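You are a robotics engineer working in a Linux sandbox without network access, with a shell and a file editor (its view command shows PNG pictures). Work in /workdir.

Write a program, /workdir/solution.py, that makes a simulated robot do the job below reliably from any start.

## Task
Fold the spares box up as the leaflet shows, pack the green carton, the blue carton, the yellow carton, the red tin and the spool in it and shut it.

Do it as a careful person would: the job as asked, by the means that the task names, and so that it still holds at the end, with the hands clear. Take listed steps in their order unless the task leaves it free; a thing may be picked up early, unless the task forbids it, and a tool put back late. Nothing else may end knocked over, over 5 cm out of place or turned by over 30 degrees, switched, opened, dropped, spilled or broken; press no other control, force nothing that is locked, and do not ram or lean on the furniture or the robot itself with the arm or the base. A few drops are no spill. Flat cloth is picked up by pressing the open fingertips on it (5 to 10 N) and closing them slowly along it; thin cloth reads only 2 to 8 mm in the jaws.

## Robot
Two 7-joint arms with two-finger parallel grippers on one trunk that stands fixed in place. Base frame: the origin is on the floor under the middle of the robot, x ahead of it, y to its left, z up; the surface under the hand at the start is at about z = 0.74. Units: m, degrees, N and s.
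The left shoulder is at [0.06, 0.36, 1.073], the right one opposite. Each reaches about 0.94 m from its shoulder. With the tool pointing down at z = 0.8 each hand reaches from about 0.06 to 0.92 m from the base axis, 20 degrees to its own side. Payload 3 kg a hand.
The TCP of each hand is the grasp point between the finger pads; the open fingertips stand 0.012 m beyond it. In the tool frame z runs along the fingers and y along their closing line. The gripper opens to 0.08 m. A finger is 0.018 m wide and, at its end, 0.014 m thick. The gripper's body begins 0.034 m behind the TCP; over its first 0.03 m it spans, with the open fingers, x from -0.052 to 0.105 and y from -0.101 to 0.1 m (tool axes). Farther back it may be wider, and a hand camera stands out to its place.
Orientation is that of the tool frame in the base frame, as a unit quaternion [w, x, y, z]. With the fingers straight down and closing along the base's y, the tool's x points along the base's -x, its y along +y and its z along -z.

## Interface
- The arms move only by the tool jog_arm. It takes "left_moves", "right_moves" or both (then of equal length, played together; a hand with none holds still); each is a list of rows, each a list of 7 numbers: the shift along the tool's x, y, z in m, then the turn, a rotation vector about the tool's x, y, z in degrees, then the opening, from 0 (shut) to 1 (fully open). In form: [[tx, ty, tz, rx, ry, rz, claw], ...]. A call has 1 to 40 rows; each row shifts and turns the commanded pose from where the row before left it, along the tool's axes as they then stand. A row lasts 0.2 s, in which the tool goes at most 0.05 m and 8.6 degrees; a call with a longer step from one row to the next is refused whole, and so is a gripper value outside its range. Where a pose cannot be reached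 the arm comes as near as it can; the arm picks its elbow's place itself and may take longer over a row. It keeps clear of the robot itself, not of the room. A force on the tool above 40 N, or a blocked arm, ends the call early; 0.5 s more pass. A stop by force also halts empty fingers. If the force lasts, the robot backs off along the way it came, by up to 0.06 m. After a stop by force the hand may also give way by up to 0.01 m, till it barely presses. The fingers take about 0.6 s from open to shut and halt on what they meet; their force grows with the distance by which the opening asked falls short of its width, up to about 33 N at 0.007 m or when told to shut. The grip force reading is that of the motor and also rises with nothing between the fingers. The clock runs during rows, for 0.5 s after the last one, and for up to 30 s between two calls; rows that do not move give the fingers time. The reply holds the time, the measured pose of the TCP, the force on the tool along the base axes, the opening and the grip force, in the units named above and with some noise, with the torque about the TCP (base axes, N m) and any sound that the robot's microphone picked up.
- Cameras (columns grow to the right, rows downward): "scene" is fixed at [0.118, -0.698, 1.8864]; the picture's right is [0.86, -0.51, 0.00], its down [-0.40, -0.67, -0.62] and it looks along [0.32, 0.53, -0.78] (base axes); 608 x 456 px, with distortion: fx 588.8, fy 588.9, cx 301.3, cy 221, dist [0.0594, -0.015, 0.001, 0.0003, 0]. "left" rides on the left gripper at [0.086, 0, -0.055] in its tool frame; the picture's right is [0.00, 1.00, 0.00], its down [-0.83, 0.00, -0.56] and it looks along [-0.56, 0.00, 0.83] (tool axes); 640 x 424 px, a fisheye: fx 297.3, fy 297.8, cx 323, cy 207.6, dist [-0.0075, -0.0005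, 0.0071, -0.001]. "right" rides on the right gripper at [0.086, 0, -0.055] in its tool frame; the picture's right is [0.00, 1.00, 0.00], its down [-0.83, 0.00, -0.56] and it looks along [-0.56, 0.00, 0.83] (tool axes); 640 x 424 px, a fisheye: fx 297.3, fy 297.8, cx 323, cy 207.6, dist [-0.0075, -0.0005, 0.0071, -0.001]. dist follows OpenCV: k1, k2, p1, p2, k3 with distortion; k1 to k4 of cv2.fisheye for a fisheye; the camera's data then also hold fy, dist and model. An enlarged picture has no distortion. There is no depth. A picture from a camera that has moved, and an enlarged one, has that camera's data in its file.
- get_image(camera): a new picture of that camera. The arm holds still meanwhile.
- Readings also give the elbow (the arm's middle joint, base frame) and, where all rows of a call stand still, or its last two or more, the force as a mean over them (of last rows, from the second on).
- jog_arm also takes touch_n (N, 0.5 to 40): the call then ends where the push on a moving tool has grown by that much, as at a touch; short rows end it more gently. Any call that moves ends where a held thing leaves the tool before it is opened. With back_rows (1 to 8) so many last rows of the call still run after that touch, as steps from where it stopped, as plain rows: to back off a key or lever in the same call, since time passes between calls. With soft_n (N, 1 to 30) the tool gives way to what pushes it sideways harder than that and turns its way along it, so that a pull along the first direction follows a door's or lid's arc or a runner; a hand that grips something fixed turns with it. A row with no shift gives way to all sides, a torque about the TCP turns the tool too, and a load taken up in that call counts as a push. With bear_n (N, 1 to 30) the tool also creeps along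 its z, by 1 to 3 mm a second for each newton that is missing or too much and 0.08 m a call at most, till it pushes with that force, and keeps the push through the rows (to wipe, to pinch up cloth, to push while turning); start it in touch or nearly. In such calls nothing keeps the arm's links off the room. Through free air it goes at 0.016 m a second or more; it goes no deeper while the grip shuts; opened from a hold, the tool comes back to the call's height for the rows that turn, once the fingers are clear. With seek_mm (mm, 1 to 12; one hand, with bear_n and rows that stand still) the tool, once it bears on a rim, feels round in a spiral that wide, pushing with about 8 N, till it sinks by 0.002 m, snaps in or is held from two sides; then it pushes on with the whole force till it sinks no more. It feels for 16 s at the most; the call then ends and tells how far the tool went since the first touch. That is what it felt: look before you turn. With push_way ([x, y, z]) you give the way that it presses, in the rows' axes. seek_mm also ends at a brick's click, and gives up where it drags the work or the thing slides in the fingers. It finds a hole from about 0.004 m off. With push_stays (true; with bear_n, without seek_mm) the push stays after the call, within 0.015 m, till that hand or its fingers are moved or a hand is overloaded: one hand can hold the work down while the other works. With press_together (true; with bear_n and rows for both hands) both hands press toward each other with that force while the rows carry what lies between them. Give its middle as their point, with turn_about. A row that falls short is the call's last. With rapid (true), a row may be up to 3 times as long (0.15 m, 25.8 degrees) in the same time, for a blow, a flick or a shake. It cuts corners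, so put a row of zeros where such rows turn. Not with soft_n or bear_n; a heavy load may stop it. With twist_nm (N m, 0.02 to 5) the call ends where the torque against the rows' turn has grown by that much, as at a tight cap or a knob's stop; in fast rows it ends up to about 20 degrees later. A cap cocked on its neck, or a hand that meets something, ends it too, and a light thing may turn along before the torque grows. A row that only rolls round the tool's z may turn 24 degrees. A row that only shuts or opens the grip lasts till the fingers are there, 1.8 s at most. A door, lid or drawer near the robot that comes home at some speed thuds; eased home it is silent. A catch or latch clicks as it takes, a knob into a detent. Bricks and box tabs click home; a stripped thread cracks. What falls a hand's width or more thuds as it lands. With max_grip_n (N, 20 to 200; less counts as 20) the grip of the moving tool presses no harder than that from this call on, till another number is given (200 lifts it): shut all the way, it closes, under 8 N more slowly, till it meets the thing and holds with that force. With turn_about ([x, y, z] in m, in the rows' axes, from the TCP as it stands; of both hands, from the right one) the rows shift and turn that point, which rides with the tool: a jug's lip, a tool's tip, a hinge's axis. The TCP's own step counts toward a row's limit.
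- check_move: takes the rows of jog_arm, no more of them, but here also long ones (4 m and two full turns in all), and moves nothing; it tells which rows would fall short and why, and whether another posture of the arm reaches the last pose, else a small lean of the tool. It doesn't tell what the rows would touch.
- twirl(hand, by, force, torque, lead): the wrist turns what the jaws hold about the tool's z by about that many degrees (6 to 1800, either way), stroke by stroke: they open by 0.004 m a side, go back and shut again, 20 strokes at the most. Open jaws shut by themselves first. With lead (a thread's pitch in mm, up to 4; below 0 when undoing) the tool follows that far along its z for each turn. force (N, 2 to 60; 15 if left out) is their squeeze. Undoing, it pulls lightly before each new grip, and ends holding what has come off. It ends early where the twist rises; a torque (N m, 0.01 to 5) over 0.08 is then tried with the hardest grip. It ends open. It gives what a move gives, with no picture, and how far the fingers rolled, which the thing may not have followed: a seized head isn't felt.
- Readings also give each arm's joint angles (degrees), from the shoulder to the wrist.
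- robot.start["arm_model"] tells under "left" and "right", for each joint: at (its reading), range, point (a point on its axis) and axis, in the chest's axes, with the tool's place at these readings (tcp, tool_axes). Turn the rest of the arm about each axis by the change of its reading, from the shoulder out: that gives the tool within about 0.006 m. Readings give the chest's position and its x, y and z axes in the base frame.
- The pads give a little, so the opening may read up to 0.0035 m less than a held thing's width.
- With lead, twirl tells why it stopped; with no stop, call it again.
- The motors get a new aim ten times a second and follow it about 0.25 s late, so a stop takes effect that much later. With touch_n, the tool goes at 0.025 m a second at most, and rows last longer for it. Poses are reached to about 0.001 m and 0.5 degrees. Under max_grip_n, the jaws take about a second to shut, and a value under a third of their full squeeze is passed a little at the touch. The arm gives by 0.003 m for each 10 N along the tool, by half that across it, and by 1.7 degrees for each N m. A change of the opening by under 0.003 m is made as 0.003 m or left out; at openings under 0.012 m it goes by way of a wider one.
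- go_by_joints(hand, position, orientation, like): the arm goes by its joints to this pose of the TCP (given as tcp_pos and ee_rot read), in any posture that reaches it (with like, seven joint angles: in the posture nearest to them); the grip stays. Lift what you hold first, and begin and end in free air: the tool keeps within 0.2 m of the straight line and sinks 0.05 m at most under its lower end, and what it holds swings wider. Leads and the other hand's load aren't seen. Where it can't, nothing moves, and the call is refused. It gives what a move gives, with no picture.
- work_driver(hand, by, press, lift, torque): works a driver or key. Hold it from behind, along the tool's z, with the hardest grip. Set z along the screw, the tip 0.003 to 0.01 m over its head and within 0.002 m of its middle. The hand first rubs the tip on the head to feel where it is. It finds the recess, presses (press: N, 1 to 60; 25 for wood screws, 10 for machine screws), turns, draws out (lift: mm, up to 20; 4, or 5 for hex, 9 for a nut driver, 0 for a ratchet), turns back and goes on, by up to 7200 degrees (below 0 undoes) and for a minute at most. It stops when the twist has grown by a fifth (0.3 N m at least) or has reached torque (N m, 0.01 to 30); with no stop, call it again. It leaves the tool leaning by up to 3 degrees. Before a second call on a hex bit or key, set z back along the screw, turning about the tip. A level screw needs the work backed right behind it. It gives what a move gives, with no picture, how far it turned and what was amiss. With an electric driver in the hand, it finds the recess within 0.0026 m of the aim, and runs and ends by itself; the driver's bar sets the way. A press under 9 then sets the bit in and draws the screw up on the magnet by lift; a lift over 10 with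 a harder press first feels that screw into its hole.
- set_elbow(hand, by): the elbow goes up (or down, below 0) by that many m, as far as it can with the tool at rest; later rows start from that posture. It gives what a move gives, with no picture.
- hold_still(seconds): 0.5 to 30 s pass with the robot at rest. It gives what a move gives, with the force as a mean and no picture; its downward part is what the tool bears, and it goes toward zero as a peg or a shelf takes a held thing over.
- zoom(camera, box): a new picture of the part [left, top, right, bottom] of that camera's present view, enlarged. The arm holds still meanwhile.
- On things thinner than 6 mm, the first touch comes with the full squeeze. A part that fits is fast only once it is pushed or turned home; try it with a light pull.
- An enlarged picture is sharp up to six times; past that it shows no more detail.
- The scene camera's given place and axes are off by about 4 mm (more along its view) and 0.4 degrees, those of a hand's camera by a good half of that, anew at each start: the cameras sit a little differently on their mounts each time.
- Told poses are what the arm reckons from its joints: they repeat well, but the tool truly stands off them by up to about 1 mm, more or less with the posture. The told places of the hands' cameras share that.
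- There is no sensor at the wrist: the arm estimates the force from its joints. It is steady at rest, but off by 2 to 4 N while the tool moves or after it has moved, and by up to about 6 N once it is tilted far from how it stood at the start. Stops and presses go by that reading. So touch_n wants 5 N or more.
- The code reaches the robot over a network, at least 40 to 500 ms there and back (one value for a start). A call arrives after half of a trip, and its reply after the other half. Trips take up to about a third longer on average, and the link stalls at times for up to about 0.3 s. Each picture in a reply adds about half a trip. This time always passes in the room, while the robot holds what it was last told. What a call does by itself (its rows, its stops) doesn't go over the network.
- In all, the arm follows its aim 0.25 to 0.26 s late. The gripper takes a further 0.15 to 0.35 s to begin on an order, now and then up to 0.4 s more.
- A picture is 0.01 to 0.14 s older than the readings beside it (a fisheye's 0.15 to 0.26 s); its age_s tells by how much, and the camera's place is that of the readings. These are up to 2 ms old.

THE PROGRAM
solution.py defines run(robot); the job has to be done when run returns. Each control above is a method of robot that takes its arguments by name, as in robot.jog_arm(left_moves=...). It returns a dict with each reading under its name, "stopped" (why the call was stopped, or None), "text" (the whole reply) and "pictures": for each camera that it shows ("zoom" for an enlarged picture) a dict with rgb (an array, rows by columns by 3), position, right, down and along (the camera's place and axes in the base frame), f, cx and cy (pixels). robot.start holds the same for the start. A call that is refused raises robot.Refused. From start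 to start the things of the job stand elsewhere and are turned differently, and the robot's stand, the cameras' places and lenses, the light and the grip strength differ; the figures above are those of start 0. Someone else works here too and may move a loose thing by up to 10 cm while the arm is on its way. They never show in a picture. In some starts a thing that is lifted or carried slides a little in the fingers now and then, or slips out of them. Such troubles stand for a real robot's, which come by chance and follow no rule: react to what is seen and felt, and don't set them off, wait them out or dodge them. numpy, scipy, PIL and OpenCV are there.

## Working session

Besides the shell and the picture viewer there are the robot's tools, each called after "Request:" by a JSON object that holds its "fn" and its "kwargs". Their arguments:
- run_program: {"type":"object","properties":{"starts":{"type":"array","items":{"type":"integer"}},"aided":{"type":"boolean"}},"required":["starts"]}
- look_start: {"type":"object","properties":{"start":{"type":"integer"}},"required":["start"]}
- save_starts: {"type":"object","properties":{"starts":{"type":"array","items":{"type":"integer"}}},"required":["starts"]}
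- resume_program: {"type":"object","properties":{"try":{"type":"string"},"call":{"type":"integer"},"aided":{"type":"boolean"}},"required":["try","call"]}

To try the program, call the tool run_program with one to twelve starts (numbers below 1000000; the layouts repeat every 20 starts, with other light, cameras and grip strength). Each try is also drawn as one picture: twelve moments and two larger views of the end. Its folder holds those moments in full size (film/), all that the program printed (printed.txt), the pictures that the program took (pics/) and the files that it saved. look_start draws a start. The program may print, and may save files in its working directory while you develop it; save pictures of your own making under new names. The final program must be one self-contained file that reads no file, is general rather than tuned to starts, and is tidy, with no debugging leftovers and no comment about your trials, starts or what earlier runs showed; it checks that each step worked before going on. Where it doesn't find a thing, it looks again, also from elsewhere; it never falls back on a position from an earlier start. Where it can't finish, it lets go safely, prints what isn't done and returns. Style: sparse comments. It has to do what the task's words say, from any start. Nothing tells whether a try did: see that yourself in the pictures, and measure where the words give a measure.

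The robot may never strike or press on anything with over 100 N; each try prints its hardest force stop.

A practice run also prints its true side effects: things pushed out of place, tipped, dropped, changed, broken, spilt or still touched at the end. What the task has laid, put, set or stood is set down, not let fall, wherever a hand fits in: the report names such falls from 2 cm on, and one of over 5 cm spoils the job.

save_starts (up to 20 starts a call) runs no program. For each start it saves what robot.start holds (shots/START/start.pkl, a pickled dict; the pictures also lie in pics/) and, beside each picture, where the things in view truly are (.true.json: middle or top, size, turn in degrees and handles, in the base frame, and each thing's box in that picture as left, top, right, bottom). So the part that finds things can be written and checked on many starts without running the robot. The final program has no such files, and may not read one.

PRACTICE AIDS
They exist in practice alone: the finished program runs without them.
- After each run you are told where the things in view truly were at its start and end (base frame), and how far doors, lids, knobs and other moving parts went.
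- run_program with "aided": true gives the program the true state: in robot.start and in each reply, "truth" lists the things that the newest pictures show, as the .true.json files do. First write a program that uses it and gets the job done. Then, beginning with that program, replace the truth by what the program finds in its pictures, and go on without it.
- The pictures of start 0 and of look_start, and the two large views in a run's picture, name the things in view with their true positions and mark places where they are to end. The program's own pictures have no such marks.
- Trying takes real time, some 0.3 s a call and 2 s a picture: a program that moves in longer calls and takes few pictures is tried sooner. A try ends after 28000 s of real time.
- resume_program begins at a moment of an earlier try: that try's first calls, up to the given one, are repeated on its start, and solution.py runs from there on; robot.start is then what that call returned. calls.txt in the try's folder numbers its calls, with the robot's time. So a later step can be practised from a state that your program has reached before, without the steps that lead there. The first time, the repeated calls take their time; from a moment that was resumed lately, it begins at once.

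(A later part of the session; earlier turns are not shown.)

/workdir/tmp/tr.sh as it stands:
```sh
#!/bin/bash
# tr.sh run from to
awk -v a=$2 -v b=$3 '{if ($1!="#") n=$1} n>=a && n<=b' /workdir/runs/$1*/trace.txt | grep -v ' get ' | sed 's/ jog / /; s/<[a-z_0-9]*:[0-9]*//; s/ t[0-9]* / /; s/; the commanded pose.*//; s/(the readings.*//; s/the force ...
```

Request:
{"fn": "run_program", "kwargs": {"starts": [109,110,111,112,113,114,115,117,118,119], "aided": true}}

```text
start 109: the program ran to its end; ended at 1129 s after 675 calls; force stops 0; side effects: none; picture: runs/098_start109/film.png
truly, at the start (base frame, m): spares box middle [0.661, 0.05, 0.741], turned 179.0 degrees; green carton middle [0.774, 0.349, 0.757], turned -175.0 degrees; spares box inside top [0.661, 0.049, 0.743], turned 179.0 degrees; blue carton middle [0.768, 0.429, 0.757], turned -175.0 degrees; yellow carton middle [0.761, 0.503, 0.756], turned -175.0 degrees; red tin middle [0.688, -0.319, 0.755], turned -89.0 degrees; spool middle [0.588, -0.321, 0.756], turned -89.0 degrees; spares box lid flap middle [0.657, -0.207, 0.741], turned to 0.0 degrees (shut 90.0, open 0.0); spares box lid middle [0.658, -0.126, 0.741], turned to -0.0 degrees (shut 90.0, open 0.0); spares box inner wall middle [0.663, 0.191, 0.741], turned to -0.0 degrees (shut 90.0, open 0.0); spares box left lid wing middle [0.761, -0.13, 0.741], turned to 0.0 degrees (shut 90.0, open 0.0); spares box wall top middle [0.663, 0.166, 0.741], turned to -0.0 degrees (shut 90.0, open 0.0); spares box right front ear middle [0.55, 0.145, 0.741], turned to -0.0 degrees (shut 90.0, open 0.0); spares box right lid wing middle [0.555, -0.127, 0.741], turned to 0.0 degrees (shut 90.0, open 0.0); spares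 box front wall middle [0.663, 0.141, 0.741], turned to -0.0 degrees (shut 90.0, open 0.0); black spares tray middle [0.638, -0.32, 0.747], turned -89.0 degrees
truly, at the end (base frame, m): spares box inside top [0.65, 0.068, 0.743], turned 149.0 degrees; spares box wall top middle [0.685, 0.126, 0.785], turned to 87.2 degrees (shut 90.0, open 0.0); spares box lid middle [0.647, 0.063, 0.781], turned to 95.7 degrees (shut 90.0, open 0.0); spares box inner wall middle [0.683, 0.123, 0.764], turned to 91.8 degrees (shut 90.0, open 0.0); spares box front wall middle [0.686, 0.129, 0.763], turned to 89.3 degrees (shut 90.0, open 0.0); spares box lid flap middle [0.68, 0.119, 0.761], turned to 83.8 degrees (shut 90.0, open 0.0); spares box right side middle [0.572, 0.116, 0.763], turned to 89.7 degrees (shut 90.0, open 0.0); spares box left side middle [0.73, 0.022, 0.763], turned to 89.7 degrees (shut 90.0, open 0.0); spares box back wall middle [0.615, 0.009, 0.763], turned to 87.2 degrees (shut 90.0, open 0.0); spares box leaflet middle [0.946, -0.019, 0.873], turned -81.0 degrees; black spares tray middle [0.638, -0.32, 0.747], turned -89.0 degrees; grey spares tray middle [0.768, 0.424, 0.747], turned -175.0 degrees
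truly, parts that move: spares box lid flap turns from 90 (shut) to 0 (open) degrees: 0 at the start, 0 to 107.7 on the way, 83.8 at the end; spares box lid turns from 90 (shut) to 0 (open) degrees: -0 at the start, -0.1 to 95.7 on the way, 95.7 at the end; spares box inner wall turns from 90 (shut) to 0 (open) degrees: -0 at the start, -0 to 108.8 on the way, 91.8 at the end; spares box left lid wing turns from 90 (shut) to 0 (open) degrees: 0 at the start, 0 to 167.3 on the way, 89 at the end; spares box wall top turns from 90 (shut) to 0 (open) degrees: -0 at the start, -0.3 to 97.9 on the way, 87.2 at the end; spares box right front ear turns from 90 (shut) to 0 (open) degrees: -0 at the start, -28.4 to 157.5 on the way, 89.5 at the end; spares box right lid wing turns from 90 (shut) to 0 (open) degrees: 0 at the start, 0 to 166.5 on the way, 88.4 at the end; spares box front wall turns from 90 (shut) to 0 (open) degrees: -0 at the start, -0.1 to 91 on the way, 89.3 at the end
DONE 675

start 110: the program ran to its end; ended at 1260 s after 819 calls; force stops 0; side effects: none; picture: runs/098_start110/film.png
truly, at the start (base frame, m): spares box middle [0.493, 0.06, 0.741], turned -176.0 degrees; green carton middle [0.513, 0.329, 0.757], turned 101.0 degrees; spares box inside top [0.493, 0.058, 0.743], turned -176.0 degrees; blue carton middle [0.592, 0.344, 0.757], turned 101.0 degrees; yellow carton middle [0.665, 0.359, 0.756], turned 101.0 degrees; red tin middle [0.542, -0.342, 0.755], turned -91.0 degrees; spool middle [0.442, -0.341, 0.756], turned -91.0 degrees; spares box left lid wing middle [0.609, -0.111, 0.741], turned to 0.0 degrees (shut 90.0, open 0.0); spares box left back ear middle [0.612, -0.021, 0.741], turned to 0.0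 degrees (shut 90.0, open 0.0); spares box lid middle [0.506, -0.116, 0.741], turned to -0.0 degrees (shut 90.0, open 0.0); spares box lid flap middle [0.512, -0.197, 0.741], turned to 0.0 degrees (shut 90.0, open 0.0); spares box back wall middle [0.5, -0.031, 0.741], turned to -0.0 degrees (shut 90.0, open 0.0); grey spares tray middle [0.587, 0.343, 0.747], turned 101.0 degrees; spares box left side middle [0.606, 0.068, 0.741], turned to 0.0 degrees (shut 90.0, open 0.0); spares box leaflet middle [0.871, 0.047, 0.873], turned -94.0 degrees; spares box right lid wing middle [0.403, -0.126, 0.741], turned to 0.0 degrees (shut 90.0, open 0.0)
truly, at the end (base frame, m): spares box inside top [0.567, 0.082, 0.743], turned 149.0 degrees; spares box wall top middle [0.602, 0.14, 0.785], turned to 87.7 degrees (shut 90.0, open 0.0); spares box lid middle [0.564, 0.077, 0.781], turned to 95.7 degrees (shut 90.0, open 0.0); spares box inner wall middle [0.6, 0.137, 0.764], turned to 91.3 degrees (shut 90.0, open 0.0); spares box front wall middle [0.604, 0.143, 0.763], turned to 89.3 degrees (shut 90.0, open 0.0); spares box lid flap middle [0.598, 0.133, 0.761], turned to 83.8 degrees (shut 90.0, open 0.0); spares box right lid wing middle [0.49, 0.124, 0.765], turned to 88.7 degrees (shut 90.0, open 0.0); spares box right side middle [0.489, 0.131, 0.763], turned to 89.7 degrees (shut 90.0, open 0.0); spares box left side middle [0.646, 0.036, 0.763], turned to 89.7 degrees (shut 90.0, open 0.0); spares box back wall middle [0.532, 0.023, 0.763], turned to 87.2 degrees (shut 90.0, open 0.0); spares box leaflet middle [0.871, 0.047, 0.873], turned -94.0 degrees; grey spares tray middle [0.587, 0.343, 0.747], turned 101.0 degrees; black spares tray middle [0.492, -0.342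, 0.747], turned -91.0 degrees
truly, parts that move: spares box left lid wing turns from 90 (shut) to 0 (open) degrees: 0 at the start, 0 to 166 on the way, 88.1 at the end; spares box left back ear turns from 90 (shut) to 0 (open) degrees: 0 at the start, -27.4 to 157.2 on the way, 89.4 at the end; spares box lid turns from 90 (shut) to 0 (open) degrees: -0 at the start, -0.1 to 95.7 on the way, 95.7 at the end; spares box lid flap turns from 90 (shut) to 0 (open) degrees: 0 at the start, 0 to 113.4 on the way, 83.8 at the end; spares box back wall turns from 90 (shut) to 0 (open) degrees: -0 at the start, -0.2 to 90.6 on the way, 87.2 at the end; spares box left side turns from 90 (shut) to 0 (open) degrees: 0 at the start, 0 to 146 on the way, 89.7 at the end; spares box right lid wing turns from 90 (shut) to 0 (open) degrees: 0 at the start, 0 to 166.9 on the way, 88.7 at the end; spares box inner wall turns from 90 (shut) to 0 (open) degrees: -0 at the start, -0 to 109.6 on the way, 91.3 at the end
pack: stopped in row 2 (left hand): the held thing left the tool; the commanded pose is now the measured one
  at call 573
601 find yellow carton 1 (40, 32, 24) local [  62. -287.    0.] err [0.1 0.9] -0 z16 tilt0
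pack: stopped in row 2 (left hand): the held thing left the tool; the commanded pose is now the measured one
  at call 725
748 find green carton 1 (75, 28, 26) local [ 173. -182.    0.] err [0.1 0.3] 2 z17 tilt0
DONE 819

start 111: the program ran to its end; ended at 1277 s after 674 calls; force stops 0; side effects: none; picture: runs/098_start111/film.png
truly, at the start (base frame, m): spares box middle [0.587, 0.018, 0.741], turned -175.0 degrees; green carton middle [0.71, 0.314, 0.757], turned -164.0 degrees; spares box inside top [0.587, 0.017, 0.743], turned -175.0 degrees; blue carton middle [0.688, 0.391, 0.757], turned -164.0 degrees; yellow carton middle [0.667, 0.463, 0.756], turned -164.0 degrees; red tin middle [0.663, -0.366, 0.755], turned 84.0 degrees; spool middle [0.762, -0.376, 0.756], turned 84.0 degrees; spares box inner wall middle [0.575, 0.158, 0.741], turned to -0.0 degrees (shut 90.0, open 0.0); spares box wall top middle [0.577, 0.134, 0.741], turned to -0.0 degrees (shut 90.0, open 0.0); spares box front wall middle [0.579, 0.109, 0.741], turned to -0.0 degrees (shut 90.0, open 0.0); spares box right front ear middle [0.467, 0.101, 0.741], turned to -0.0 degrees (shut 90.0, open 0.0); spares box lid flap middle [0.609, -0.238, 0.741], turned to 0.0 degrees (shut 90.0, open 0.0); spares box lid middle [0.602, -0.157, 0.741], turned to -0.0 degrees (shut 90.0, open 0.0); spares box right lid wing middle [0.499, -0.169, 0.741], turned to 0.0 degrees (shut 90.0, open 0.0); spares box left lid wing middle [0.705, -0.151, 0.741], turned to 0.0 degrees (shut 90.0, open 0.0); spares box left front ear middle [0.692, 0.12, 0.741], turned to -0.0 degrees (shut 90.0, open 0.0)
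truly, at the end (base frame, m): spares box inside top [0.61, 0.058, 0.743], turned 149.0 degrees; spares box wall top middle [0.645, 0.116, 0.785], turned to 87.7 degrees (shut 90.0, open 0.0); spares box lid middle [0.608, 0.053, 0.782], turned to 95.4 degrees (shut 90.0, open 0.0); spares box inner wall middle [0.643, 0.113, 0.764], turned to 91.4 degrees (shut 90.0, open 0.0); spares box front wall middle [0.647, 0.119, 0.763], turned to 89.3 degrees (shut 90.0, open 0.0); spares box lid flap middle [0.641, 0.109, 0.761], turned to 84.1 degrees (shut 90.0, open 0.0); spares box left side middle [0.69, 0.013, 0.763], turned to 89.6 degrees (shut 90.0, open 0.0); spares box right side middle [0.532, 0.106, 0.763], turned to 89.6 degrees (shut 90.0, open 0.0); spares box back wall middle [0.576, -0.001, 0.763], turned to 87.2 degrees (shut 90.0, open 0.0); spares box leaflet middle [0.92, 0.045, 0.873], turned -89.0 degrees; grey spares tray middle [0.689, 0.386, 0.747], turned -164.0 degrees; black spares tray middle [0.712, -0.371, 0.747], turned 84.0 degrees
truly, parts that move: spares box inner wall turns from 90 (shut) to 0 (open) degrees: -0 at the start, -0 to 108.8 on the way, 91.4 at the end; spares box wall top turns from 90 (shut) to 0 (open) degrees: -0 at the start, -0.3 to 97.8 on the way, 87.7 at the end; spares box front wall turns from 90 (shut) to 0 (open) degrees: -0 at the start, -0.1 to 91.1 on the way, 89.3 at the end; spares box right front ear turns from 90 (shut) to 0 (open) degrees: -0 at the start, -29.4 to 154.4 on the way, 89.5 at the end; spares box lid flap turns from 90 (shut) to 0 (open) degrees: 0 at the start, 0 to 111.5 on the way, 84.1 at the end; spares box lid turns from 90 (shut) to 0 (open) degrees: -0 at the start, -0 to 95.4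 on the way, 95.4 at the end; spares box right lid wing turns from 90 (shut) to 0 (open) degrees: 0 at the start, 0 to 166.8 on the way, 88.7 at the end; spares box left lid wing turns from 90 (shut) to 0 (open) degrees: 0 at the start, 0 to 166.4 on the way, 88.7 at the end
DONE 674

start 112: the program ran to its end; ended at 1093 s after 680 calls; force stops 0; side effects: none; picture: runs/098_start112/film.png
truly, at the start (base frame, m): spares box middle [0.567, 0.047, 0.741], turned 158.0 degrees; green carton middle [0.601, 0.489, 0.757], turned 21.0 degrees; spares box inside top [0.567, 0.046, 0.743], turned 158.0 degrees; blue carton middle [0.63, 0.415, 0.757], turned 21.0 degrees; yellow carton middle [0.656, 0.344, 0.756], turned 21.0 degrees; red tin middle [0.444, -0.305, 0.755], turned -6.0 degrees; spool middle [0.435, -0.405, 0.756], turned -6.0 degrees; grey spares tray middle [0.628, 0.419, 0.747], turned 21.0 degrees; spares box left lid wing middle [0.596, -0.157, 0.741], turned to 0.0 degrees (shut 90.0, open 0.0); spares box lid flap middle [0.472, -0.192, 0.741], turned to 0.0 degrees (shut 90.0, open 0.0); spares box inner wall middle [0.619, 0.177, 0.741], turned to -0.0 degrees (shut 90.0, open 0.0); spares box lid middle [0.502, -0.117, 0.741], turned to -0.0 degrees (shut 90.0, open 0.0); spares box right front ear middle [0.497, 0.175, 0.741], turned to -0.0 degrees (shut 90.0, open 0.0); spares box left back ear middle [0.639, -0.078, 0.741], turned to 0.0 degrees (shut 90.0, open 0.0); spares box wall top middle [0.61, 0.155, 0.741], turned to -0.0 degrees (shut 90.0, open 0.0); spares box back wall middle [0.533, -0.037, 0.741], turned to -0.0 degrees (shut 90.0, open 0.0)
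truly, at the end (base frame, m): spares box inside top [0.483, 0.181, 0.743], turned 170.0 degrees; spares box wall top middle [0.495, 0.247, 0.785], turned to 86.9 degrees (shut 90.0, open 0.0); spares box lid middle [0.482, 0.175, 0.782], turned to 95.3 degrees (shut 90.0, open 0.0); spares box inner wall middle [0.494, 0.244, 0.764], turned to 92.1 degrees (shut 90.0, open 0.0); spares box front wall middle [0.495, 0.251, 0.763], turned to 89.3 degrees (shut 90.0, open 0.0); spares box lid flap middle [0.493, 0.239, 0.762], turned to 84.2 degrees (shut 90.0, open 0.0); spares box right side middle [0.393, 0.199, 0.763], turned to 89.6 degrees (shut 90.0, open 0.0); spares box left side middle [0.573, 0.166, 0.763], turned to 89.6 degrees (shut 90.0, open 0.0); spares box back wall middle [0.471, 0.113, 0.763], turned to 87.2 degrees (shut 90.0, open 0.0); grey spares tray middle [0.628, 0.419, 0.747], turned 21.0 degrees; black spares tray middle [0.44, -0.355, 0.747], turned -6.0 degrees; spares box leaflet middle [0.862, -0.061, 0.873], turned -103.0 degrees
truly, parts that move: spares box left lid wing turns from 90 (shut) to 0 (open) degrees: 0 at the start, 0 to 164 on the way, 87.6 at the end; spares box lid flap turns from 90 (shut) to 0 (open) degrees: 0 at the start, 0 to 114.3 on the way, 84.2 at the end; spares box inner wall turns from 90 (shut) to 0 (open) degrees: -0 at the start, -0 to 109 on the way, 92.1 at the end; spares box lid turns from 90 (shut) to 0 (open) degrees: -0 at the start, -0 to 95.3 on the way, 95.3 at the end; spares box right front ear turns from 90 (shut) to 0 (open) degrees: -0 at the start, -27.9 to 158.5 on the way, 89.5 at the end; spares box left back ear turns from 90 (shut) to 0 (open) degrees: 0 at the start, -27.4 to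 156.6 on the way, 89.4 at the end; spares box wall top turns from 90 (shut) to 0 (open) degrees: -0 at the start, -0.3 to 97.9 on the way, 86.9 at the end; spares box back wall turns from 90 (shut) to 0 (open) degrees: -0 at the start, -0.3 to 90.6 on the way, 87.2 at the end
DONE 680

start 113: the program ran to its end; ended at 1117 s after 700 calls; force stops 0; side effects: none; picture: runs/098_start113/film.png
truly, at the start (base frame, m): spares box middle [0.438, 0.039, 0.741], turned 173.0 degrees; green carton middle [0.601, 0.333, 0.757], turned -159.0 degrees; spares box inside top [0.438, 0.038, 0.743], turned 173.0 degrees; blue carton middle [0.572, 0.408, 0.757], turned -159.0 degrees; yellow carton middle [0.545, 0.478, 0.756], turned -159.0 degrees; red tin middle [0.607, -0.343, 0.755], turned -89.0 degrees; spool middle [0.507, -0.345, 0.756], turned -89.0 degrees; spares box left back ear middle [0.539, -0.064, 0.741], turned to 0.0 degrees (shut 90.0, open 0.0); spares box left lid wing middle [0.519, -0.151, 0.741], turned to 0.0 degrees (shut 90.0, open 0.0); spares box leaflet middle [0.814, -0.006, 0.873], turned -78.0 degrees; spares box inner wall middle [0.456, 0.178, 0.741], turned to -0.0 degrees (shut 90.0, open 0.0); spares box wall top middle [0.453, 0.154, 0.741], turned to -0.0 degrees (shut 90.0, open 0.0); spares box left side middle [0.551, 0.025, 0.741], turned to 0.0 degrees (shut 90.0, open 0.0); spares box front wall middle [0.45, 0.129, 0.741], turned to -0.0 degrees (shut 90.0, open 0.0); spares box left front ear middle [0.562, 0.117, 0.741], turned to -0.0 degrees (shut 90.0, open 0.0); spares box back wall middle [0.427, -0.051, 0.741], turned to -0.0 degrees (shut 90.0, open 0.0)
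truly, at the end (base frame, m): spares box inside top [0.537, 0.074, 0.743], turned 154.0 degrees; spares box wall top middle [0.566, 0.135, 0.785], turned to 90.6 degrees (shut 90.0, open 0.0); spares box lid middle [0.534, 0.069, 0.781], turned to 95.5 degrees (shut 90.0, open 0.0); spares box inner wall middle [0.564, 0.131, 0.763], turned to 88.5 degrees (shut 90.0, open 0.0); spares box front wall middle [0.567, 0.138, 0.763], turned to 89.3 degrees (shut 90.0, open 0.0); spares box lid flap middle [0.562, 0.127, 0.761], turned to 84.0 degrees (shut 90.0, open 0.0); spares box right side middle [0.455, 0.115, 0.763], turned to 89.7 degrees (shut 90.0, open 0.0); spares box left side middle [0.62, 0.036, 0.763], turned to 89.7 degrees (shut 90.0, open 0.0); spares box back wall middle [0.507, 0.012, 0.763], turned to 87.2 degrees (shut 90.0, open 0.0); spares box leaflet middle [0.814, -0.006, 0.873], turned -78.0 degrees; black spares tray middle [0.557, -0.344, 0.747], turned -89.0 degrees; grey spares tray middle [0.574, 0.403, 0.747], turned -159.0 degrees
truly, parts that move: spares box left back ear turns from 90 (shut) to 0 (open) degrees: 0 at the start, -27.4 to 156.7 on the way, 89.4 at the end; spares box left lid wing turns from 90 (shut) to 0 (open) degrees: 0 at the start, 0 to 167.7 on the way, 88.7 at the end; spares box inner wall turns from 90 (shut) to 0 (open) degrees: -0 at the start, -0 to 109.1 on the way, 88.5 at the end; spares box wall top turns from 90 (shut) to 0 (open) degrees: -0 at the start, -0.4 to 98.6 on the way, 90.6 at the end; spares box left side turns from 90 (shut) to 0 (open) degrees: 0 at the start, 0 to 146 on the way, 89.7 at the end; spares box front wall turns from 90 (shut) to 0 (open) degrees: -0 at the start, -0.1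 to 91.3 on the way, 89.3 at the end; spares box left front ear turns from 90 (shut) to 0 (open) degrees: -0 at the start, -27.5 to 157.5 on the way, 89.5 at the end; spares box back wall turns from 90 (shut) to 0 (open) degrees: -0 at the start, -0.4 to 90.6 on the way, 87.2 at the end
DONE 700

start 114: the program ran to its end; ended at 3274 s after 2201 calls; force stops 1, the hardest at 40 N; side effects: none; picture: runs/098_start114/film.png
truly, at the start (base frame, m): spares box middle [0.552, 0.031, 0.741], turned -176.0 degrees; green carton middle [0.607, 0.334, 0.757], turned 175.0 degrees; spares box inside top [0.552, 0.029, 0.743], turned -176.0 degrees; blue carton middle [0.615, 0.414, 0.757], turned 175.0 degrees; yellow carton middle [0.621, 0.489, 0.756], turned 175.0 degrees; red tin middle [0.495, -0.45, 0.755], turned 170.0 degrees; spool middle [0.513, -0.351, 0.756], turned 170.0 degrees; grey spares tray middle [0.614, 0.409, 0.747], turned 175.0 degrees; spares box lid middle [0.565, -0.145, 0.741], turned to -0.0 degrees (shut 90.0, open 0.0); spares box right lid wing middle [0.462, -0.155, 0.741], turned to 0.0 degrees (shut 90.0, open 0.0); spares box back wall middle [0.559, -0.06, 0.741], turned to -0.0 degrees (shut 90.0, open 0.0); spares box right back ear middle [0.446, -0.067, 0.741], turned to 0.0 degrees (shut 90.0, open 0.0); spares box lid flap middle [0.571, -0.226, 0.741], turned to 0.0 degrees (shut 90.0, open 0.0); spares box left lid wing middle [0.668, -0.14, 0.741], turned to 0.0 degrees (shut 90.0, open 0.0); spares box right side middle [0.439, 0.023, 0.741], turned to 0.0 degrees (shut 90.0, open 0.0); spares box inner wall middle [0.542, 0.17, 0.741], turned to -0.0 degrees (shut 90.0, open 0.0)
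truly, at the end (base frame, m): spares box middle [0.594, 0.102, 0.741], turned 149.0 degrees; green carton middle [0.607, 0.334, 0.757], turned 175.0 degrees; spares box inside top [0.593, 0.101, 0.743], turned 149.0 degrees; blue carton middle [0.542, 0.091, 0.756], turned 149.0 degrees; yellow carton middle [0.608, 0.046, 0.755], turned 149.0 degrees; red tin middle [0.593, -0.046, 0.751], turned 63.0 degrees; spool middle [0.512, -0.347, 0.756], turned 167.0 degrees; spares box lid flap middle [0.496, -0.058, 0.876], turned to 53.4 degrees (shut 90.0, open 0.0); spares box right lid wing middle [0.448, 0.03, 0.825], turned to 88.6 degrees (shut 90.0, open 0.0); spares box lid middle [0.517, -0.024, 0.812], turned to 16.2 degrees (shut 90.0, open 0.0); spares box right side middle [0.516, 0.15, 0.763], turned to 88.9 degrees (shut 90.0, open 0.0); spares box left lid wing middle [0.596, -0.061, 0.825], turned to 89.9 degrees (shut 90.0, open 0.0); spares box right back ear middle [0.501, 0.079, 0.763], turned to 83.0 degrees (shut 90.0, open 0.0); spares box wall top middle [0.629, 0.159, 0.785], turned to 87.5 degrees (shut 90.0, open 0.0); spares box back wall middle [0.549, 0.028, 0.753], turned to 31.9 degrees (shut 90.0, open 0.0); spares box inner wall middle [0.627, 0.155, 0.764], turned to 91.5 degrees (shut 90.0, open 0.0)
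truly, parts that move: spares box lid turns from 90 (shut) to 0 (open) degrees: -0 at the start, -0.1 to 37.3 on the way, 16.2 at the end; spares box right lid wing turns from 90 (shut) to 0 (open) degrees: 0 at the start, 0 to 165.3 on the way, 88.6 at the end; spares box back wall turns from 90 (shut) to 0 (open) degrees: -0 at the start, -0.2 to 32.3 on the way, 31.9 at the end; spares box right back ear turns from 90 (shut) to 0 (open) degrees: 0 at the start, -26.3 to 159.3 on the way, 83 at the end; spares box lid flap turns from 90 (shut) to 0 (open) degrees: 0 at the start, 0 to 108.6 on the way, 53.4 at the end; spares box left lid wing turns from 90 (shut) to 0 (open) degrees: 0 at the start, 0 to 168.8 on the way, 89.9 at the end; spares box right side turns from 90 (shut) to 0 (open) degrees: 0 at the start, 0 to 145.6 on the way, 88.9 at the end; spares box inner wall turns from 90 (shut) to 0 (open) degrees: -0 at the start, -0 to 109.1 on the way, 91.5 at the end
slide the box: stopped in row 35 (right hand): the force on the tool passed its limit at 40 N (the readings are from after the stop); the commanded pose is now the measured one
  at call 40
pack: stopped in row 7 (right hand): the held thing left the tool; the commanded pose is now the measured one
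  at call 617
641 find red tin 2 (44, 44, 22) local [-171.  467.    0.] err [-1.7  0.2] -48 z25 tilt38
pack: stopped in row 20 (right hand): the held thing left the tool; the commanded pose is now the measured one
  at call 648
865 find red tin 36 (44, 22, 44) local [-76. 145.   0.] err [-10.2 -15.7] -87 z11 tilt180
pack: the red tin was not found
  at call 865
1082 find red tin 36 (44, 22, 44) local [-77. 145.   0.] err [ -9.7 -15.6] -82 z11 tilt180
pack: the red tin was not found
  at call 1082
1309 find red tin 36 (44, 44, 22) local [-77. 139.   0.] err [ -6.5 -10.7] -72 z11 tilt180
pack: the red tin was not found
  at call 1309
1535 find red tin 36 (44, 22, 44) local [-80. 148.   0.] err [ -8.4 -20. ] -32 z11 tilt180
pack: the red tin was not found
  at call 1535
1750 find red tin 36 (44, 22, 44) local [-76. 145.   0.] err [-10.3 -15. ] -84 z11 tilt180
pack: the red tin was not found
  at call 1750
1977 find red tin 36 (44, 22, 44) local [-78. 145.   0.] err [ -9.  -15.7] -84 z11 tilt180
pack: the red tin was not found
  at call 1977
2201 find red tin 36 (44, 22, 44) local [-76. 145.   0.] err [-10.9 -15.1] -84 z11 tilt180
pack: the red tin was not found
CRASH KeyError('too many misses') [('main', 1822), ('work', 1670), ('fill', 1658), ('withdraw', 1795)]

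start 115: the program ran to its end; ended at 886 s after 547 calls; force stops 0; side effects: none; picture: runs/098_start115/film.png
truly, at the start (base frame, m): spares box middle [0.591, 0.009, 0.741], turned 154.0 degrees; green carton middle [0.607, 0.412, 0.757], turned 93.0 degrees; spares box inside top [0.591, 0.007, 0.743], turned 154.0 degrees; blue carton middle [0.687, 0.417, 0.757], turned 93.0 degrees; yellow carton middle [0.762, 0.42, 0.756], turned 93.0 degrees; red tin middle [0.498, -0.405, 0.755], turned 95.0 degrees; spool middle [0.598, -0.396, 0.756], turned 95.0 degrees; spares box left lid wing middle [0.606, -0.197, 0.741], turned to 0.0 degrees (shut 90.0, open 0.0); spares box lid middle [0.514, -0.15, 0.741], turned to -0.0 degrees (shut 90.0, open 0.0); spares box lid flap middle [0.479, -0.223, 0.741], turned to 0.0 degrees (shut 90.0, open 0.0); spares box left back ear middle [0.654, -0.122, 0.741], turned to 0.0 degrees (shut 90.0, open 0.0); spares box back wall middle [0.552, -0.073, 0.741], turned to -0.0 degrees (shut 90.0, open 0.0); spares box right front ear middle [0.53, 0.141, 0.741], turned to -0.0 degrees (shut 90.0, open 0.0); spares box right lid wing middle [0.42, -0.107, 0.741], turned to 0.0 degrees (shut 90.0, open 0.0); spares box inner wall middle [0.653, 0.135, 0.741], turned to -0.0 degrees (shut 90.0, open 0.0); grey spares tray middle [0.682, 0.416, 0.747], turned 93.0 degrees
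truly, at the end (base frame, m): spares box middle [0.619, 0.025, 0.741], turned 146.0 degrees; green carton middle [0.607, 0.412, 0.757], turned 93.0 degrees; spares box inside top [0.618, 0.023, 0.743], turned 146.0 degrees; blue carton middle [0.687, 0.417, 0.757], turned 93.0 degrees; yellow carton middle [0.762, 0.42, 0.756], turned 93.0 degrees; red tin middle [0.498, -0.405, 0.755], turned 95.0 degrees; spool middle [0.598, -0.396, 0.756], turned 95.0 degrees; spares box lid flap middle [0.502, -0.149, 0.845], turned to 52.7 degrees (shut 90.0, open 0.0); spares box wall top middle [0.657, 0.079, 0.785], turned to 88.0 degrees (shut 90.0, open 0.0); spares box lid middle [0.529, -0.109, 0.787], turned to 34.1 degrees (shut 90.0, open 0.0); spares box right lid wing middle [0.461, -0.053, 0.801], turned to 88.9 degrees (shut 90.0, open 0.0); spares box left lid wing middle [0.605, -0.151, 0.801], turned to 89.5 degrees (shut 90.0, open 0.0); spares box inner wall middle [0.654, 0.076, 0.764], turned to 91.0 degrees (shut 90.0, open 0.0); spares box front wall middle [0.658, 0.082, 0.763], turned to 89.3 degrees (shut 90.0, open 0.0); spares box right side middle [0.543, 0.076, 0.763], turned to 89.0 degrees (shut 90.0, open 0.0); spares box left side middle [0.695, -0.027, 0.763], turned to 89.0 degrees (shut 90.0, open 0.0)
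truly, parts that move: spares box left lid wing turns from 90 (shut) to 0 (open) degrees: 0 at the start, 0 to 168 on the way, 89.5 at the end; spares box lid turns from 90 (shut) to 0 (open) degrees: -0 at the start, -0.1 to 86 on the way, 34.1 at the end; spares box lid flap turns from 90 (shut) to 0 (open) degrees: 0 at the start, 0 to 107.1 on the way, 52.7 at the end; spares box left back ear turns from 90 (shut) to 0 (open) degrees: 0 at the start, -27.9 to 154.1 on the way, 80.9 at the end; spares box back wall turns from 90 (shut) to 0 (open) degrees: -0 at the start, -0.5 to 6 on the way, 6 at the end; spares box right front ear turns from 90 (shut) to 0 (open) degrees: -0 at the start, -27.9 to 158.9 on the way, 89.5 at the end; spares box right lid wing turns from 90 (shut) to 0 (open) degrees: 0 at the start, 0 to 166.5 on the way, 88.9 at the end; spares box inner wall turns from 90 (shut) to 0 (open) degrees: -0 at the start, -0 to 108.7 on the way, 91 at the end
509 again: raise the back wall {'bac': 5, 'lid': 37, 'fla': 50, 'nw': 89, 'fw': 90}
528 again: raise the back wall {'bac': 5, 'lid': 34, 'fla': 50, 'nw': 89, 'fw': 90}
GAVE UP could not raise the back wall

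start 117: the program ran to its end; ended at 1171 s after 701 calls; force stops 0; side effects: none; picture: runs/098_start117/film.png
truly, at the start (base frame, m): spares box middle [0.598, 0.043, 0.741], turned -152.0 degrees; green carton middle [0.48, 0.426, 0.757], turned 83.0 degrees; spares box inside top [0.599, 0.042, 0.743], turned -152.0 degrees; blue carton middle [0.559, 0.416, 0.757], turned 83.0 degrees; yellow carton middle [0.634, 0.406, 0.756], turned 83.0 degrees; red tin middle [0.521, -0.347, 0.755], turned -3.0 degrees; spool middle [0.516, -0.447, 0.756], turned -3.0 degrees; grey spares tray middle [0.555, 0.416, 0.747], turned 83.0 degrees; spares box inner wall middle [0.532, 0.167, 0.741], turned to -0.0 degrees (shut 90.0, open 0.0); spares box left front ear middle [0.654, 0.178, 0.741], turned to -0.0 degrees (shut 90.0, open 0.0); spares box right lid wing middle [0.591, -0.163, 0.741], turned to 0.0 degrees (shut 90.0, open 0.0); spares box lid middle [0.681, -0.113, 0.741], turned to -0.0 degrees (shut 90.0, open 0.0); spares box wall top middle [0.544, 0.145, 0.741], turned to -0.0 degrees (shut 90.0, open 0.0); spares box lid flap middle [0.718, -0.184, 0.741], turned to 0.0 degrees (shut 90.0, open 0.0); spares box right back ear middle [0.54, -0.089, 0.741], turned to 0.0 degrees (shut 90.0, open 0.0); spares box front wall middle [0.555, 0.123, 0.741], turned to -0.0 degrees (shut 90.0, open 0.0)
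truly, at the end (base frame, m): spares box inside top [0.612, 0.056, 0.743], turned 148.0 degrees; spares box wall top middle [0.647, 0.114, 0.785], turned to 87.7 degrees (shut 90.0, open 0.0); spares box lid middle [0.609, 0.051, 0.781], turned to 95.7 degrees (shut 90.0, open 0.0); spares box inner wall middle [0.645, 0.111, 0.764], turned to 91.4 degrees (shut 90.0, open 0.0); spares box front wall middle [0.649, 0.117, 0.763], turned to 89.3 degrees (shut 90.0, open 0.0); spares box lid flap middle [0.643, 0.107, 0.761], turned to 83.8 degrees (shut 90.0, open 0.0); spares box right side middle [0.534, 0.105, 0.763], turned to 89.7 degrees (shut 90.0, open 0.0); spares box left side middle [0.69, 0.01, 0.763], turned to 89.7 degrees (shut 90.0, open 0.0); spares box back wall middle [0.576, -0.002, 0.763], turned to 87.2 degrees (shut 90.0, open 0.0); spares box leaflet middle [0.93, 0.038, 0.873], turned -87.0 degrees; black spares tray middle [0.519, -0.397, 0.747], turned -3.0 degrees; grey spares tray middle [0.554, 0.416, 0.747], turned 83.0 degrees
truly, parts that move: spares box inner wall turns from 90 (shut) to 0 (open) degrees: -0 at the start, -0 to 109.3 on the way, 91.4 at the end; spares box left front ear turns from 90 (shut) to 0 (open) degrees: -0 at the start, -23.4 to 155.6 on the way, 89.5 at the end; spares box right lid wing turns from 90 (shut) to 0 (open) degrees: 0 at the start, 0 to 166.1 on the way, 88.9 at the end; spares box lid turns from 90 (shut) to 0 (open) degrees: -0 at the start, -0.1 to 95.7 on the way, 95.7 at the end; spares box wall top turns from 90 (shut) to 0 (open) degrees: -0 at the start, -0.3 to 97.6 on the way, 87.7 at the end; spares box lid flap turns from 90 (shut) to 0 (open) degrees: 0 at the start, 0 to 107.5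 on the way, 83.8 at the end; spares box right back ear turns from 90 (shut) to 0 (open) degrees: 0 at the start, -26.2 to 159.4 on the way, 89.4 at the end; spares box front wall turns from 90 (shut) to 0 (open) degrees: -0 at the start, -0.1 to 90.6 on the way, 89.3 at the end
DONE 701

start 118: the program ran to its end; ended at 1292 s after 717 calls; force stops 0; side effects: none; picture: runs/098_start118/film.png
truly, at the start (base frame, m): spares box middle [0.594, 0.059, 0.741], turned 152.0 degrees; green carton middle [0.54, 0.38, 0.757], turned 174.0 degrees; spares box inside top [0.594, 0.057, 0.743], turned 152.0 degrees; blue carton middle [0.548, 0.46, 0.757], turned 174.0 degrees; yellow carton middle [0.555, 0.535, 0.756], turned 174.0 degrees; red tin middle [0.629, -0.329, 0.755], turned -108.0 degrees; spool middle [0.534, -0.298, 0.756], turned -108.0 degrees; spares box right front ear middle [0.538, 0.194, 0.741], turned to -0.0 degrees (shut 90.0, open 0.0); grey spares tray middle [0.547, 0.455, 0.747], turned 174.0 degrees; spares box right lid wing middle [0.419, -0.051, 0.741], turned to 0.0 degrees (shut 90.0, open 0.0); spares box right side middle [0.495, 0.112, 0.741], turned to 0.0 degrees (shut 90.0, open 0.0); spares box inner wall middle [0.66, 0.182, 0.741], turned to -0.0 degrees (shut 90.0, open 0.0); spares box right back ear middle [0.452, 0.032, 0.741], turned to 0.0 degrees (shut 90.0, open 0.0); spares box wall top middle [0.649, 0.161, 0.741], turned to -0.0 degrees (shut 90.0, open 0.0); spares box front wall middle [0.637, 0.139, 0.741], turned to -0.0 degrees (shut 90.0, open 0.0); spares box lid middle [0.511, -0.097, 0.741], turned to -0.0 degrees (shut 90.0, open 0.0)
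truly, at the end (base frame, m): spares box inside top [0.605, 0.106, 0.743], turned 152.0 degrees; spares box wall top middle [0.636, 0.166, 0.785], turned to 90.6 degrees (shut 90.0, open 0.0); spares box lid middle [0.602, 0.101, 0.781], turned to 95.7 degrees (shut 90.0, open 0.0); spares box inner wall middle [0.635, 0.163, 0.763], turned to 88.4 degrees (shut 90.0, open 0.0); spares box front wall middle [0.638, 0.169, 0.763], turned to 89.3 degrees (shut 90.0, open 0.0); spares box lid flap middle [0.632, 0.159, 0.761], turned to 83.8 degrees (shut 90.0, open 0.0); spares box left lid wing middle [0.68, 0.062, 0.765], turned to 88.5 degrees (shut 90.0, open 0.0); spares box right side middle [0.525, 0.15, 0.763], turned to 89.7 degrees (shut 90.0, open 0.0); spares box left side middle [0.687, 0.065, 0.763], turned to 89.7 degrees (shut 90.0, open 0.0); spares box back wall middle [0.573, 0.046, 0.763], turned to 87.2 degrees (shut 90.0, open 0.0); spares box leaflet middle [0.916, 0.115, 0.873], turned -72.0 degrees; black spares tray middle [0.581, -0.314, 0.747], turned -108.0 degrees; grey spares tray middle [0.547, 0.455, 0.747], turned 174.0 degrees
truly, parts that move: spares box right front ear turns from 90 (shut) to 0 (open) degrees: -0 at the start, -31.6 to 160.8 on the way, 89.5 at the end; spares box right lid wing turns from 90 (shut) to 0 (open) degrees: 0 at the start, 0 to 164.1 on the way, 87.7 at the end; spares box right side turns from 90 (shut) to 0 (open) degrees: 0 at the start, 0 to 147.5 on the way, 89.7 at the end; spares box inner wall turns from 90 (shut) to 0 (open) degrees: -0 at the start, -0 to 108.5 on the way, 88.4 at the end; spares box right back ear turns from 90 (shut) to 0 (open) degrees: 0 at the start, -31.6 to 159.6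 on the way, 89.4 at the end; spares box wall top turns from 90 (shut) to 0 (open) degrees: -0 at the start, -0.3 to 97.9 on the way, 90.6 at the end; spares box front wall turns from 90 (shut) to 0 (open) degrees: -0 at the start, -0.1 to 91.1 on the way, 89.3 at the end; spares box lid turns from 90 (shut) to 0 (open) degrees: -0 at the start, -0.1 to 95.7 on the way, 95.7 at the end
pack: the fingers met something beside the red tin
  at call 592
DONE 717

start 119: the program ran to its end; ended at 1406 s after 791 calls; force stops 0; side effects: none; picture: runs/098_start119/film.png
truly, at the start (base frame, m): spares box middle [0.566, -0.016, 0.741], turned 155.0 degrees; green carton middle [0.506, 0.414, 0.757], turned 39.0 degrees; spares box inside top [0.565, -0.018, 0.743], turned 155.0 degrees; blue carton middle [0.557, 0.352, 0.757], turned 39.0 degrees; yellow carton middle [0.604, 0.294, 0.756], turned 39.0 degrees; red tin middle [0.456, -0.37, 0.755], turned -11.0 degrees; spool middle [0.437, -0.469, 0.756], turned -11.0 degrees; spares box right front ear middle [0.503, 0.116, 0.741], turned to -0.0 degrees (shut 90.0, open 0.0); grey spares tray middle [0.554, 0.356, 0.747], turned 39.0 degrees; spares box right side middle [0.463, 0.032, 0.741], turned to 0.0 degrees (shut 90.0, open 0.0); spares box inner wall middle [0.626, 0.11, 0.741], turned to -0.0 degrees (shut 90.0, open 0.0); spares box wall top middle [0.615, 0.088, 0.741], turned to -0.0 degrees (shut 90.0, open 0.0); spares box left lid wing middle [0.582, -0.222, 0.741], turned to 0.0 degrees (shut 90.0, open 0.0); spares box front wall middle [0.604, 0.066, 0.741], turned to -0.0 degrees (shut 90.0, open 0.0); spares box left back ear middle [0.629, -0.146, 0.741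], turned to 0.0 degrees (shut 90.0, open 0.0); spares box lid flap middle [0.455, -0.249, 0.741], turned to 0.0 degrees (shut 90.0, open 0.0)
truly, at the end (base frame, m): spares box inside top [0.577, 0.057, 0.743], turned 149.0 degrees; spares box wall top middle [0.612, 0.115, 0.785], turned to 87.6 degrees (shut 90.0, open 0.0); spares box lid middle [0.574, 0.053, 0.782], turned to 95.3 degrees (shut 90.0, open 0.0); spares box inner wall middle [0.61, 0.112, 0.764], turned to 91.5 degrees (shut 90.0, open 0.0); spares box front wall middle [0.614, 0.118, 0.763], turned to 89.3 degrees (shut 90.0, open 0.0); spares box lid flap middle [0.608, 0.108, 0.762], turned to 84.3 degrees (shut 90.0, open 0.0); spares box right lid wing middle [0.5, 0.099, 0.765], turned to 88.5 degrees (shut 90.0, open 0.0); spares box right side middle [0.499, 0.106, 0.763], turned to 89.6 degrees (shut 90.0, open 0.0); spares box left side middle [0.656, 0.011, 0.763], turned to 89.6 degrees (shut 90.0, open 0.0); spares box back wall middle [0.542, -0.001, 0.763], turned to 87.2 degrees (shut 90.0, open 0.0); spares box leaflet middle [0.898, 0.018, 0.873], turned -90.0 degrees; grey spares tray middle [0.554, 0.356, 0.747], turned 39.0 degrees; black spares tray middle [0.446, -0.42, 0.747], turned -11.0 degrees
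truly, parts that move: spares box right front ear turns from 90 (shut) to 0 (open) degrees: -0 at the start, -27.9 to 159 on the way, 89.5 at the end; spares box right side turns from 90 (shut) to 0 (open) degrees: 0 at the start, 0 to 146.7 on the way, 89.6 at the end; spares box inner wall turns from 90 (shut) to 0 (open) degrees: -0 at the start, -0 to 108.4 on the way, 91.5 at the end; spares box wall top turns from 90 (shut) to 0 (open) degrees: -0 at the start, -0.3 to 97.9 on the way, 87.6 at the end; spares box left lid wing turns from 90 (shut) to 0 (open) degrees: 0 at the start, 0 to 165.9 on the way, 88.5 at the end; spares box front wall turns from 90 (shut) to 0 (open) degrees: -0 at the start, -0 to 90.6 on the way, 89.3 at the end; spares box left back ear turns from 90 (shut) to 0 (open) degrees: 0 at the start, -25.8 to 157.9 on the way, 89.5 at the end; spares box lid flap turns from 90 (shut) to 0 (open) degrees: 0 at the start, 0 to 112.6 on the way, 84.3 at the end
pack: stopped in row 6 (left hand): the held thing left the tool; the commanded pose is now the measured one
  at call 558
608 find yellow carton 7 (40, 32, 24) local [  82. -187.    0.] err [ 1.9 -0.3] 0 z16 tilt0
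DONE 791
```

```bash
cd /workdir; tmp/tr.sh 098_start115 474 530 170 | grep -v "spread\|watch"; for d in runs/09[568]*; do echo $d $(grep "raise_lid:1" $d/trace.txt | grep -v "hold:\|let_go\|confirm" | head -6 | sed 's/.*F\[/F[/; s/ g80 |//; s/box\[.*//; s/fla=[0-9]*//; s/[nf]be=[0-9]*//g' | tail -5 | tr '\n' ';'); done
```

```text
474 turn_up:1069 r[-0.1,292.9,75.4] e[-0.1,-0.2,-0.6] F[2,-1,0] g80 | box[-3,-6,0]
475 release:262 l[0.6,152.5,24.2] e[0.6,0.3,-12.9] F[1,0,-2] g80 | box[-2,-2,-1]
476 let_go:1114 l[0.4,153.1,79.1] e[-0.2,0.6,-0.1] F[1,1,-2] g80 | box[-2,-2,-1]
   # look 2 fit 0.48 fla=49 err [-1.9 -0.2  0.4] []
   # look 2 fit 0.50  err [-2.2 -0.6  0.5] []
   # raise the back wall
489 hold:1102 l[-0.3,-30.0,252.4] e[-0.3,0.1,0.4] F[0,-1,-1] g80 r[1.6,287.5,252.0] e[1.6,-1.5,0.0] F[2,0,-1] g80 | box[-2,-2,-0]
491 hold:1102 l[0.6,-29.8,92.1] e[0.6,0.3,-0.1] F[0,0,1] g80 r[1.8,288.5,203.5] e[1.8,-0.5,0.5] F[1,1,2] g80 | box[-2,-2,-0]
492 hold:1103 l[0.2,-29.6,20.5] e[0.2,0.5,-0.7] F[1,0,-1] g80 | box[-2,-2,-0]
493 hold:1105 l[-0.0,-30.0,17.3] e[-0.0,0.2,1.1] F[1,-1,1] g80 | box[-2,-2,-0]
494 press:254 l[-0.1,-30.0,16.8] e[-0.1,0.1,0.6] F[8,0,20] g80 | box[-2,-2,-0]
495 confirm:992 r[1.0,287.7,203.3] e[1.0,-1.3,0.3] F[1,1,2] g80 | box[-2,-2,-0]
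   # confirm 0.41 [0.1 0.2 0. ]
497 raise_lid:1289 r[1.2,295.4,21.2] e[1.2,-1.4,0.9] F[3,1,2] g80 | box[-2,-2,-0]
498 raise_lid:1290 r[0.7,246.8,64.7] e[0.7,-1.4,0.3] F[3,-1,0] g80 | lid=11 fla=57 box[-2,-2,-0]
499 raise_lid:1291 r[1.3,287.1,19.0] e[1.3,-0.8,0.2] F[1,0,2] g80 | lid=9 fla=52 box[-2,-2,-0]
500 raise_lid:1295 r[0.5,105.0,165.3] e[0.5,-0.5,0.7] F[4,2,1] g80 | lid=66 box[-2,-2,1]
501 raise_lid:1297 r[-0.4,50.2,162.8] e[-0.4,-1.3,0.5] F[2,2,1] g80 | lid=83 box[-2,-2,1]
502 raise_lid:1298 r[1.0,275.1,201.9] e[1.0,-0.8,0.6] F[3,0,0] g80 | box[-2,-2,1]
503 release:262 l[0.3,-29.9,25.1] e[0.4,0.1,-11.7] F[0,1,-1] g80 | box[-2,-2,1]
504 let_go:1114 l[0.5,-30.0,80.0] e[0.2,-0.1,-0.1] F[1,1,0] g80 | box[-2,-2,1]
   # look 2 fit 0.52 bac=5 lid=37 err [-1.8 -0.3 -0.4] []
   # raise the back wall
510 hold:1102 l[0.2,-31.1,251.9] e[0.2,-1.0,-0.1] F[1,1,0] g80 r[0.7,287.8,252.2] e[0.7,-1.2,0.2] F[1,1,-1] g80 | box[-1,-1,0]
512 hold:1102 l[-0.1,-29.1,92.5] e[-0.1,1.0,0.3] F[0,0,0] g80 r[1.1,287.1,203.3] e[1.1,-1.9,0.3] F[1,0,4] g80 | box[-1,-1,0]
513 hold:1103 l[-0.3,-29.5,21.3] e[-0.3,0.6,0.1] F[1,0,0] g80 | box[-1,-1,0]
514 hold:1105 l[-0.5,-29.3,17.3] e[-0.5,0.9,1.1] F[1,0,1] g80 | box[-1,-1,0]
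515 press:254 l[-0.6,-29.2,16.8] e[-0.6,0.9,0.6] F[8,1,21] g80 | bac=6 box[-1,-1,0]
516 confirm:992 r[1.4,287.4,203.8] e[1.4,-1.6,0.8] F[1,0,3] g80 | box[-1,-1,0]
   # confirm 0.42 [ 0.4 -1.1  0. ]
518 raise_lid:1291 r[0.6,286.3,18.8] e[0.6,-1.5,0.0] F[2,2,2] g80 | box[-1,-1,0]
519 raise_lid:1295 r[-0.2,104.2,165.2] e[-0.2,-1.4,0.6] F[0,3,0] g80 | lid=72 box[-2,-2,0]
520 raise_lid:1297 r[-0.3,50.3,162.6] e[-0.3,-1.3,0.3] F[2,1,3] g80 | lid=86 fla=55 box[-2,-2,0]
521 raise_lid:1298 r[1.5,275.2,201.7] e[1.5,-0.7,0.4] F[0,0,0] g80 | fla=53 box[-2,-2,0]
522 release:262 l[-0.5,-29.6,25.4] e[0.1,-0.4,-11.4] F[1,0,-2] g80 | box[-2,-2,0]
523 let_go:1114 l[0.1,-29.4,80.5] e[0.6,0.3,0.1] F[0,1,-2] g80 | box[-2,-2,0]
   # look 2 fit 0.52 lid=34 err [-1.8 -0.4 -0.3] []
   # raise the back wall
529 hold:1102 l[-0.2,-30.2,252.4] e[-0.2,-0.1,0.4] F[0,-1,-1] g80 r[1.2,287.8,252.4] e[1.2,-1.2,0.4] F[2,-2,0] g80 | box[-1,-1,0]
runs/095_start80 F[-1,0,2] lid=9 ;F[-2,-1,-1] lid=7 ;F[-2,2,0] lid=31 ;F[-2,1,1] bac=81 lid=29 ;F[-2,0,0] bac=35 ;
runs/095_start82 F[-1,1,1] lid=11 ;F[0,-1,0] lid=8 ;F[-1,1,1] lid=35 ;F[-1,0,0] ;F[0,-1,0] bac=34 ;
runs/095_start84 F[0,0,1] lid=9 ;F[2,0,2] lid=7 ;F[-2,1,0] lid=24 ;F[0,0,1] lid=21 ;F[2,-1,0] bac=38 ;
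runs/095_start96 F[1,0,1] lid=11 ;F[0,0,0] lid=8 ;F[0,1,0] lid=25 ;F[-1,1,1] lid=22 ;F[0,-1,1] bac=38 ;
runs/096_start101 F[-1,-1,3] lid=9 ;F[0,0,3] lid=7 ;F[-1,2,2] lid=32 ;F[-1,2,2] lid=29 ;F[0,0,0] bac=34 ;
runs/096_start103 F[-2,0,2] lid=8 ;F[-2,-1,2] lid=6 ;F[-1,1,1] bac=66 lid=22 ;F[-1,1,1] bac=87 lid=20 ;F[-1,-1,1] bac=38 ;
runs/096_start105 F[1,1,1] lid=12 ;F[0,1,1] lid=9 ;F[0,3,-1] lid=37 ;F[2,4,2] lid=35 ;F[0,2,0] bac=33 ;
runs/096_start106 F[0,3,-1] lid=10 ;F[0,3,-2] lid=7 ;F[3,2,-2] lid=35 ;F[0,4,-2] bac=77 lid=33 ;F[-1,3,-2] bac=34 ;
runs/096_start107 F[1,1,0] lid=10 ;F[0,0,0] lid=8 ;F[0,2,1] lid=37 ;F[-1,2,0] bac=76 ;F[-2,1,-1] bac=33 ;
runs/096_start108 F[0,2,1] lid=10 ;F[1,2,1] lid=8 ;F[2,3,0] lid=32 ;F[2,2,2] lid=30 ;F[2,1,-1] bac=35 ;
runs/098_start109 F[0,0,0] lid=3 ;F[0,0,-1] lid=1 ;F[0,1,0] lid=12 ;F[1,1,1] lid=16 ;F[0,1,-1] bac=40 ;
runs/098_start110 F[3,0,0] lid=10 ;F[1,0,0] lid=8 ;F[1,-2,0] lid=27 ;F[2,1,1] lid=24 ;F[3,0,-1] bac=37 ;
runs/098_start111 F[0,3,1] lid=9 ;F[1,0,0] lid=7 ;F[2,3,-1] lid=23 ;F[1,1,0] lid=20 ;F[0,2,1] bac=38 ;
runs/098_start112 F[-1,1,1] lid=10 ;F[1,0,1] lid=7 ;F[1,1,0] lid=32 ;F[0,1,0] lid=30 ;F[-1,1,0] bac=35 ;
runs/098_start113 F[0,1,-1] lid=9 ;F[1,-1,-1] lid=6 ;F[0,1,-1] lid=36 ;F[-1,0,-1] lid=34 ;F[1,0,0] bac=33 ;
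runs/098_start114 F[-1,1,0] lid=10 ;F[-2,1,0] lid=8 ;F[-1,2,-1] lid=37 ;F[-1,2,-1] ;F[-2,0,-3] bac=32 ;
runs/098_start115 F[3,-1,0] lid=11 ;F[1,0,2] lid=9 ;F[4,2,1] lid=66 ;F[2,2,1] lid=83 ;F[3,0,0] ;
runs/098_start117 F[1,0,1] lid=9 ;F[-1,0,1] lid=7 ;F[0,2,1] lid=22 ;F[-1,2,0] lid=20 ;F[1,0,-1] bac=38 ;
runs/098_start118 F[0,1,1] lid=8 ;F[2,0,1] lid=6 ;F[1,1,1] lid=31 ;F[1,1,1] lid=29 ;F[2,-1,1] bac=35 ;
runs/098_start119 F[-1,1,0] lid=8 ;F[-1,1,1] lid=6 ;F[-2,3,-1] lid=32 ;F[-3,2,1] lid=30 ;F[-1,1,-1] bac=35 ;
```

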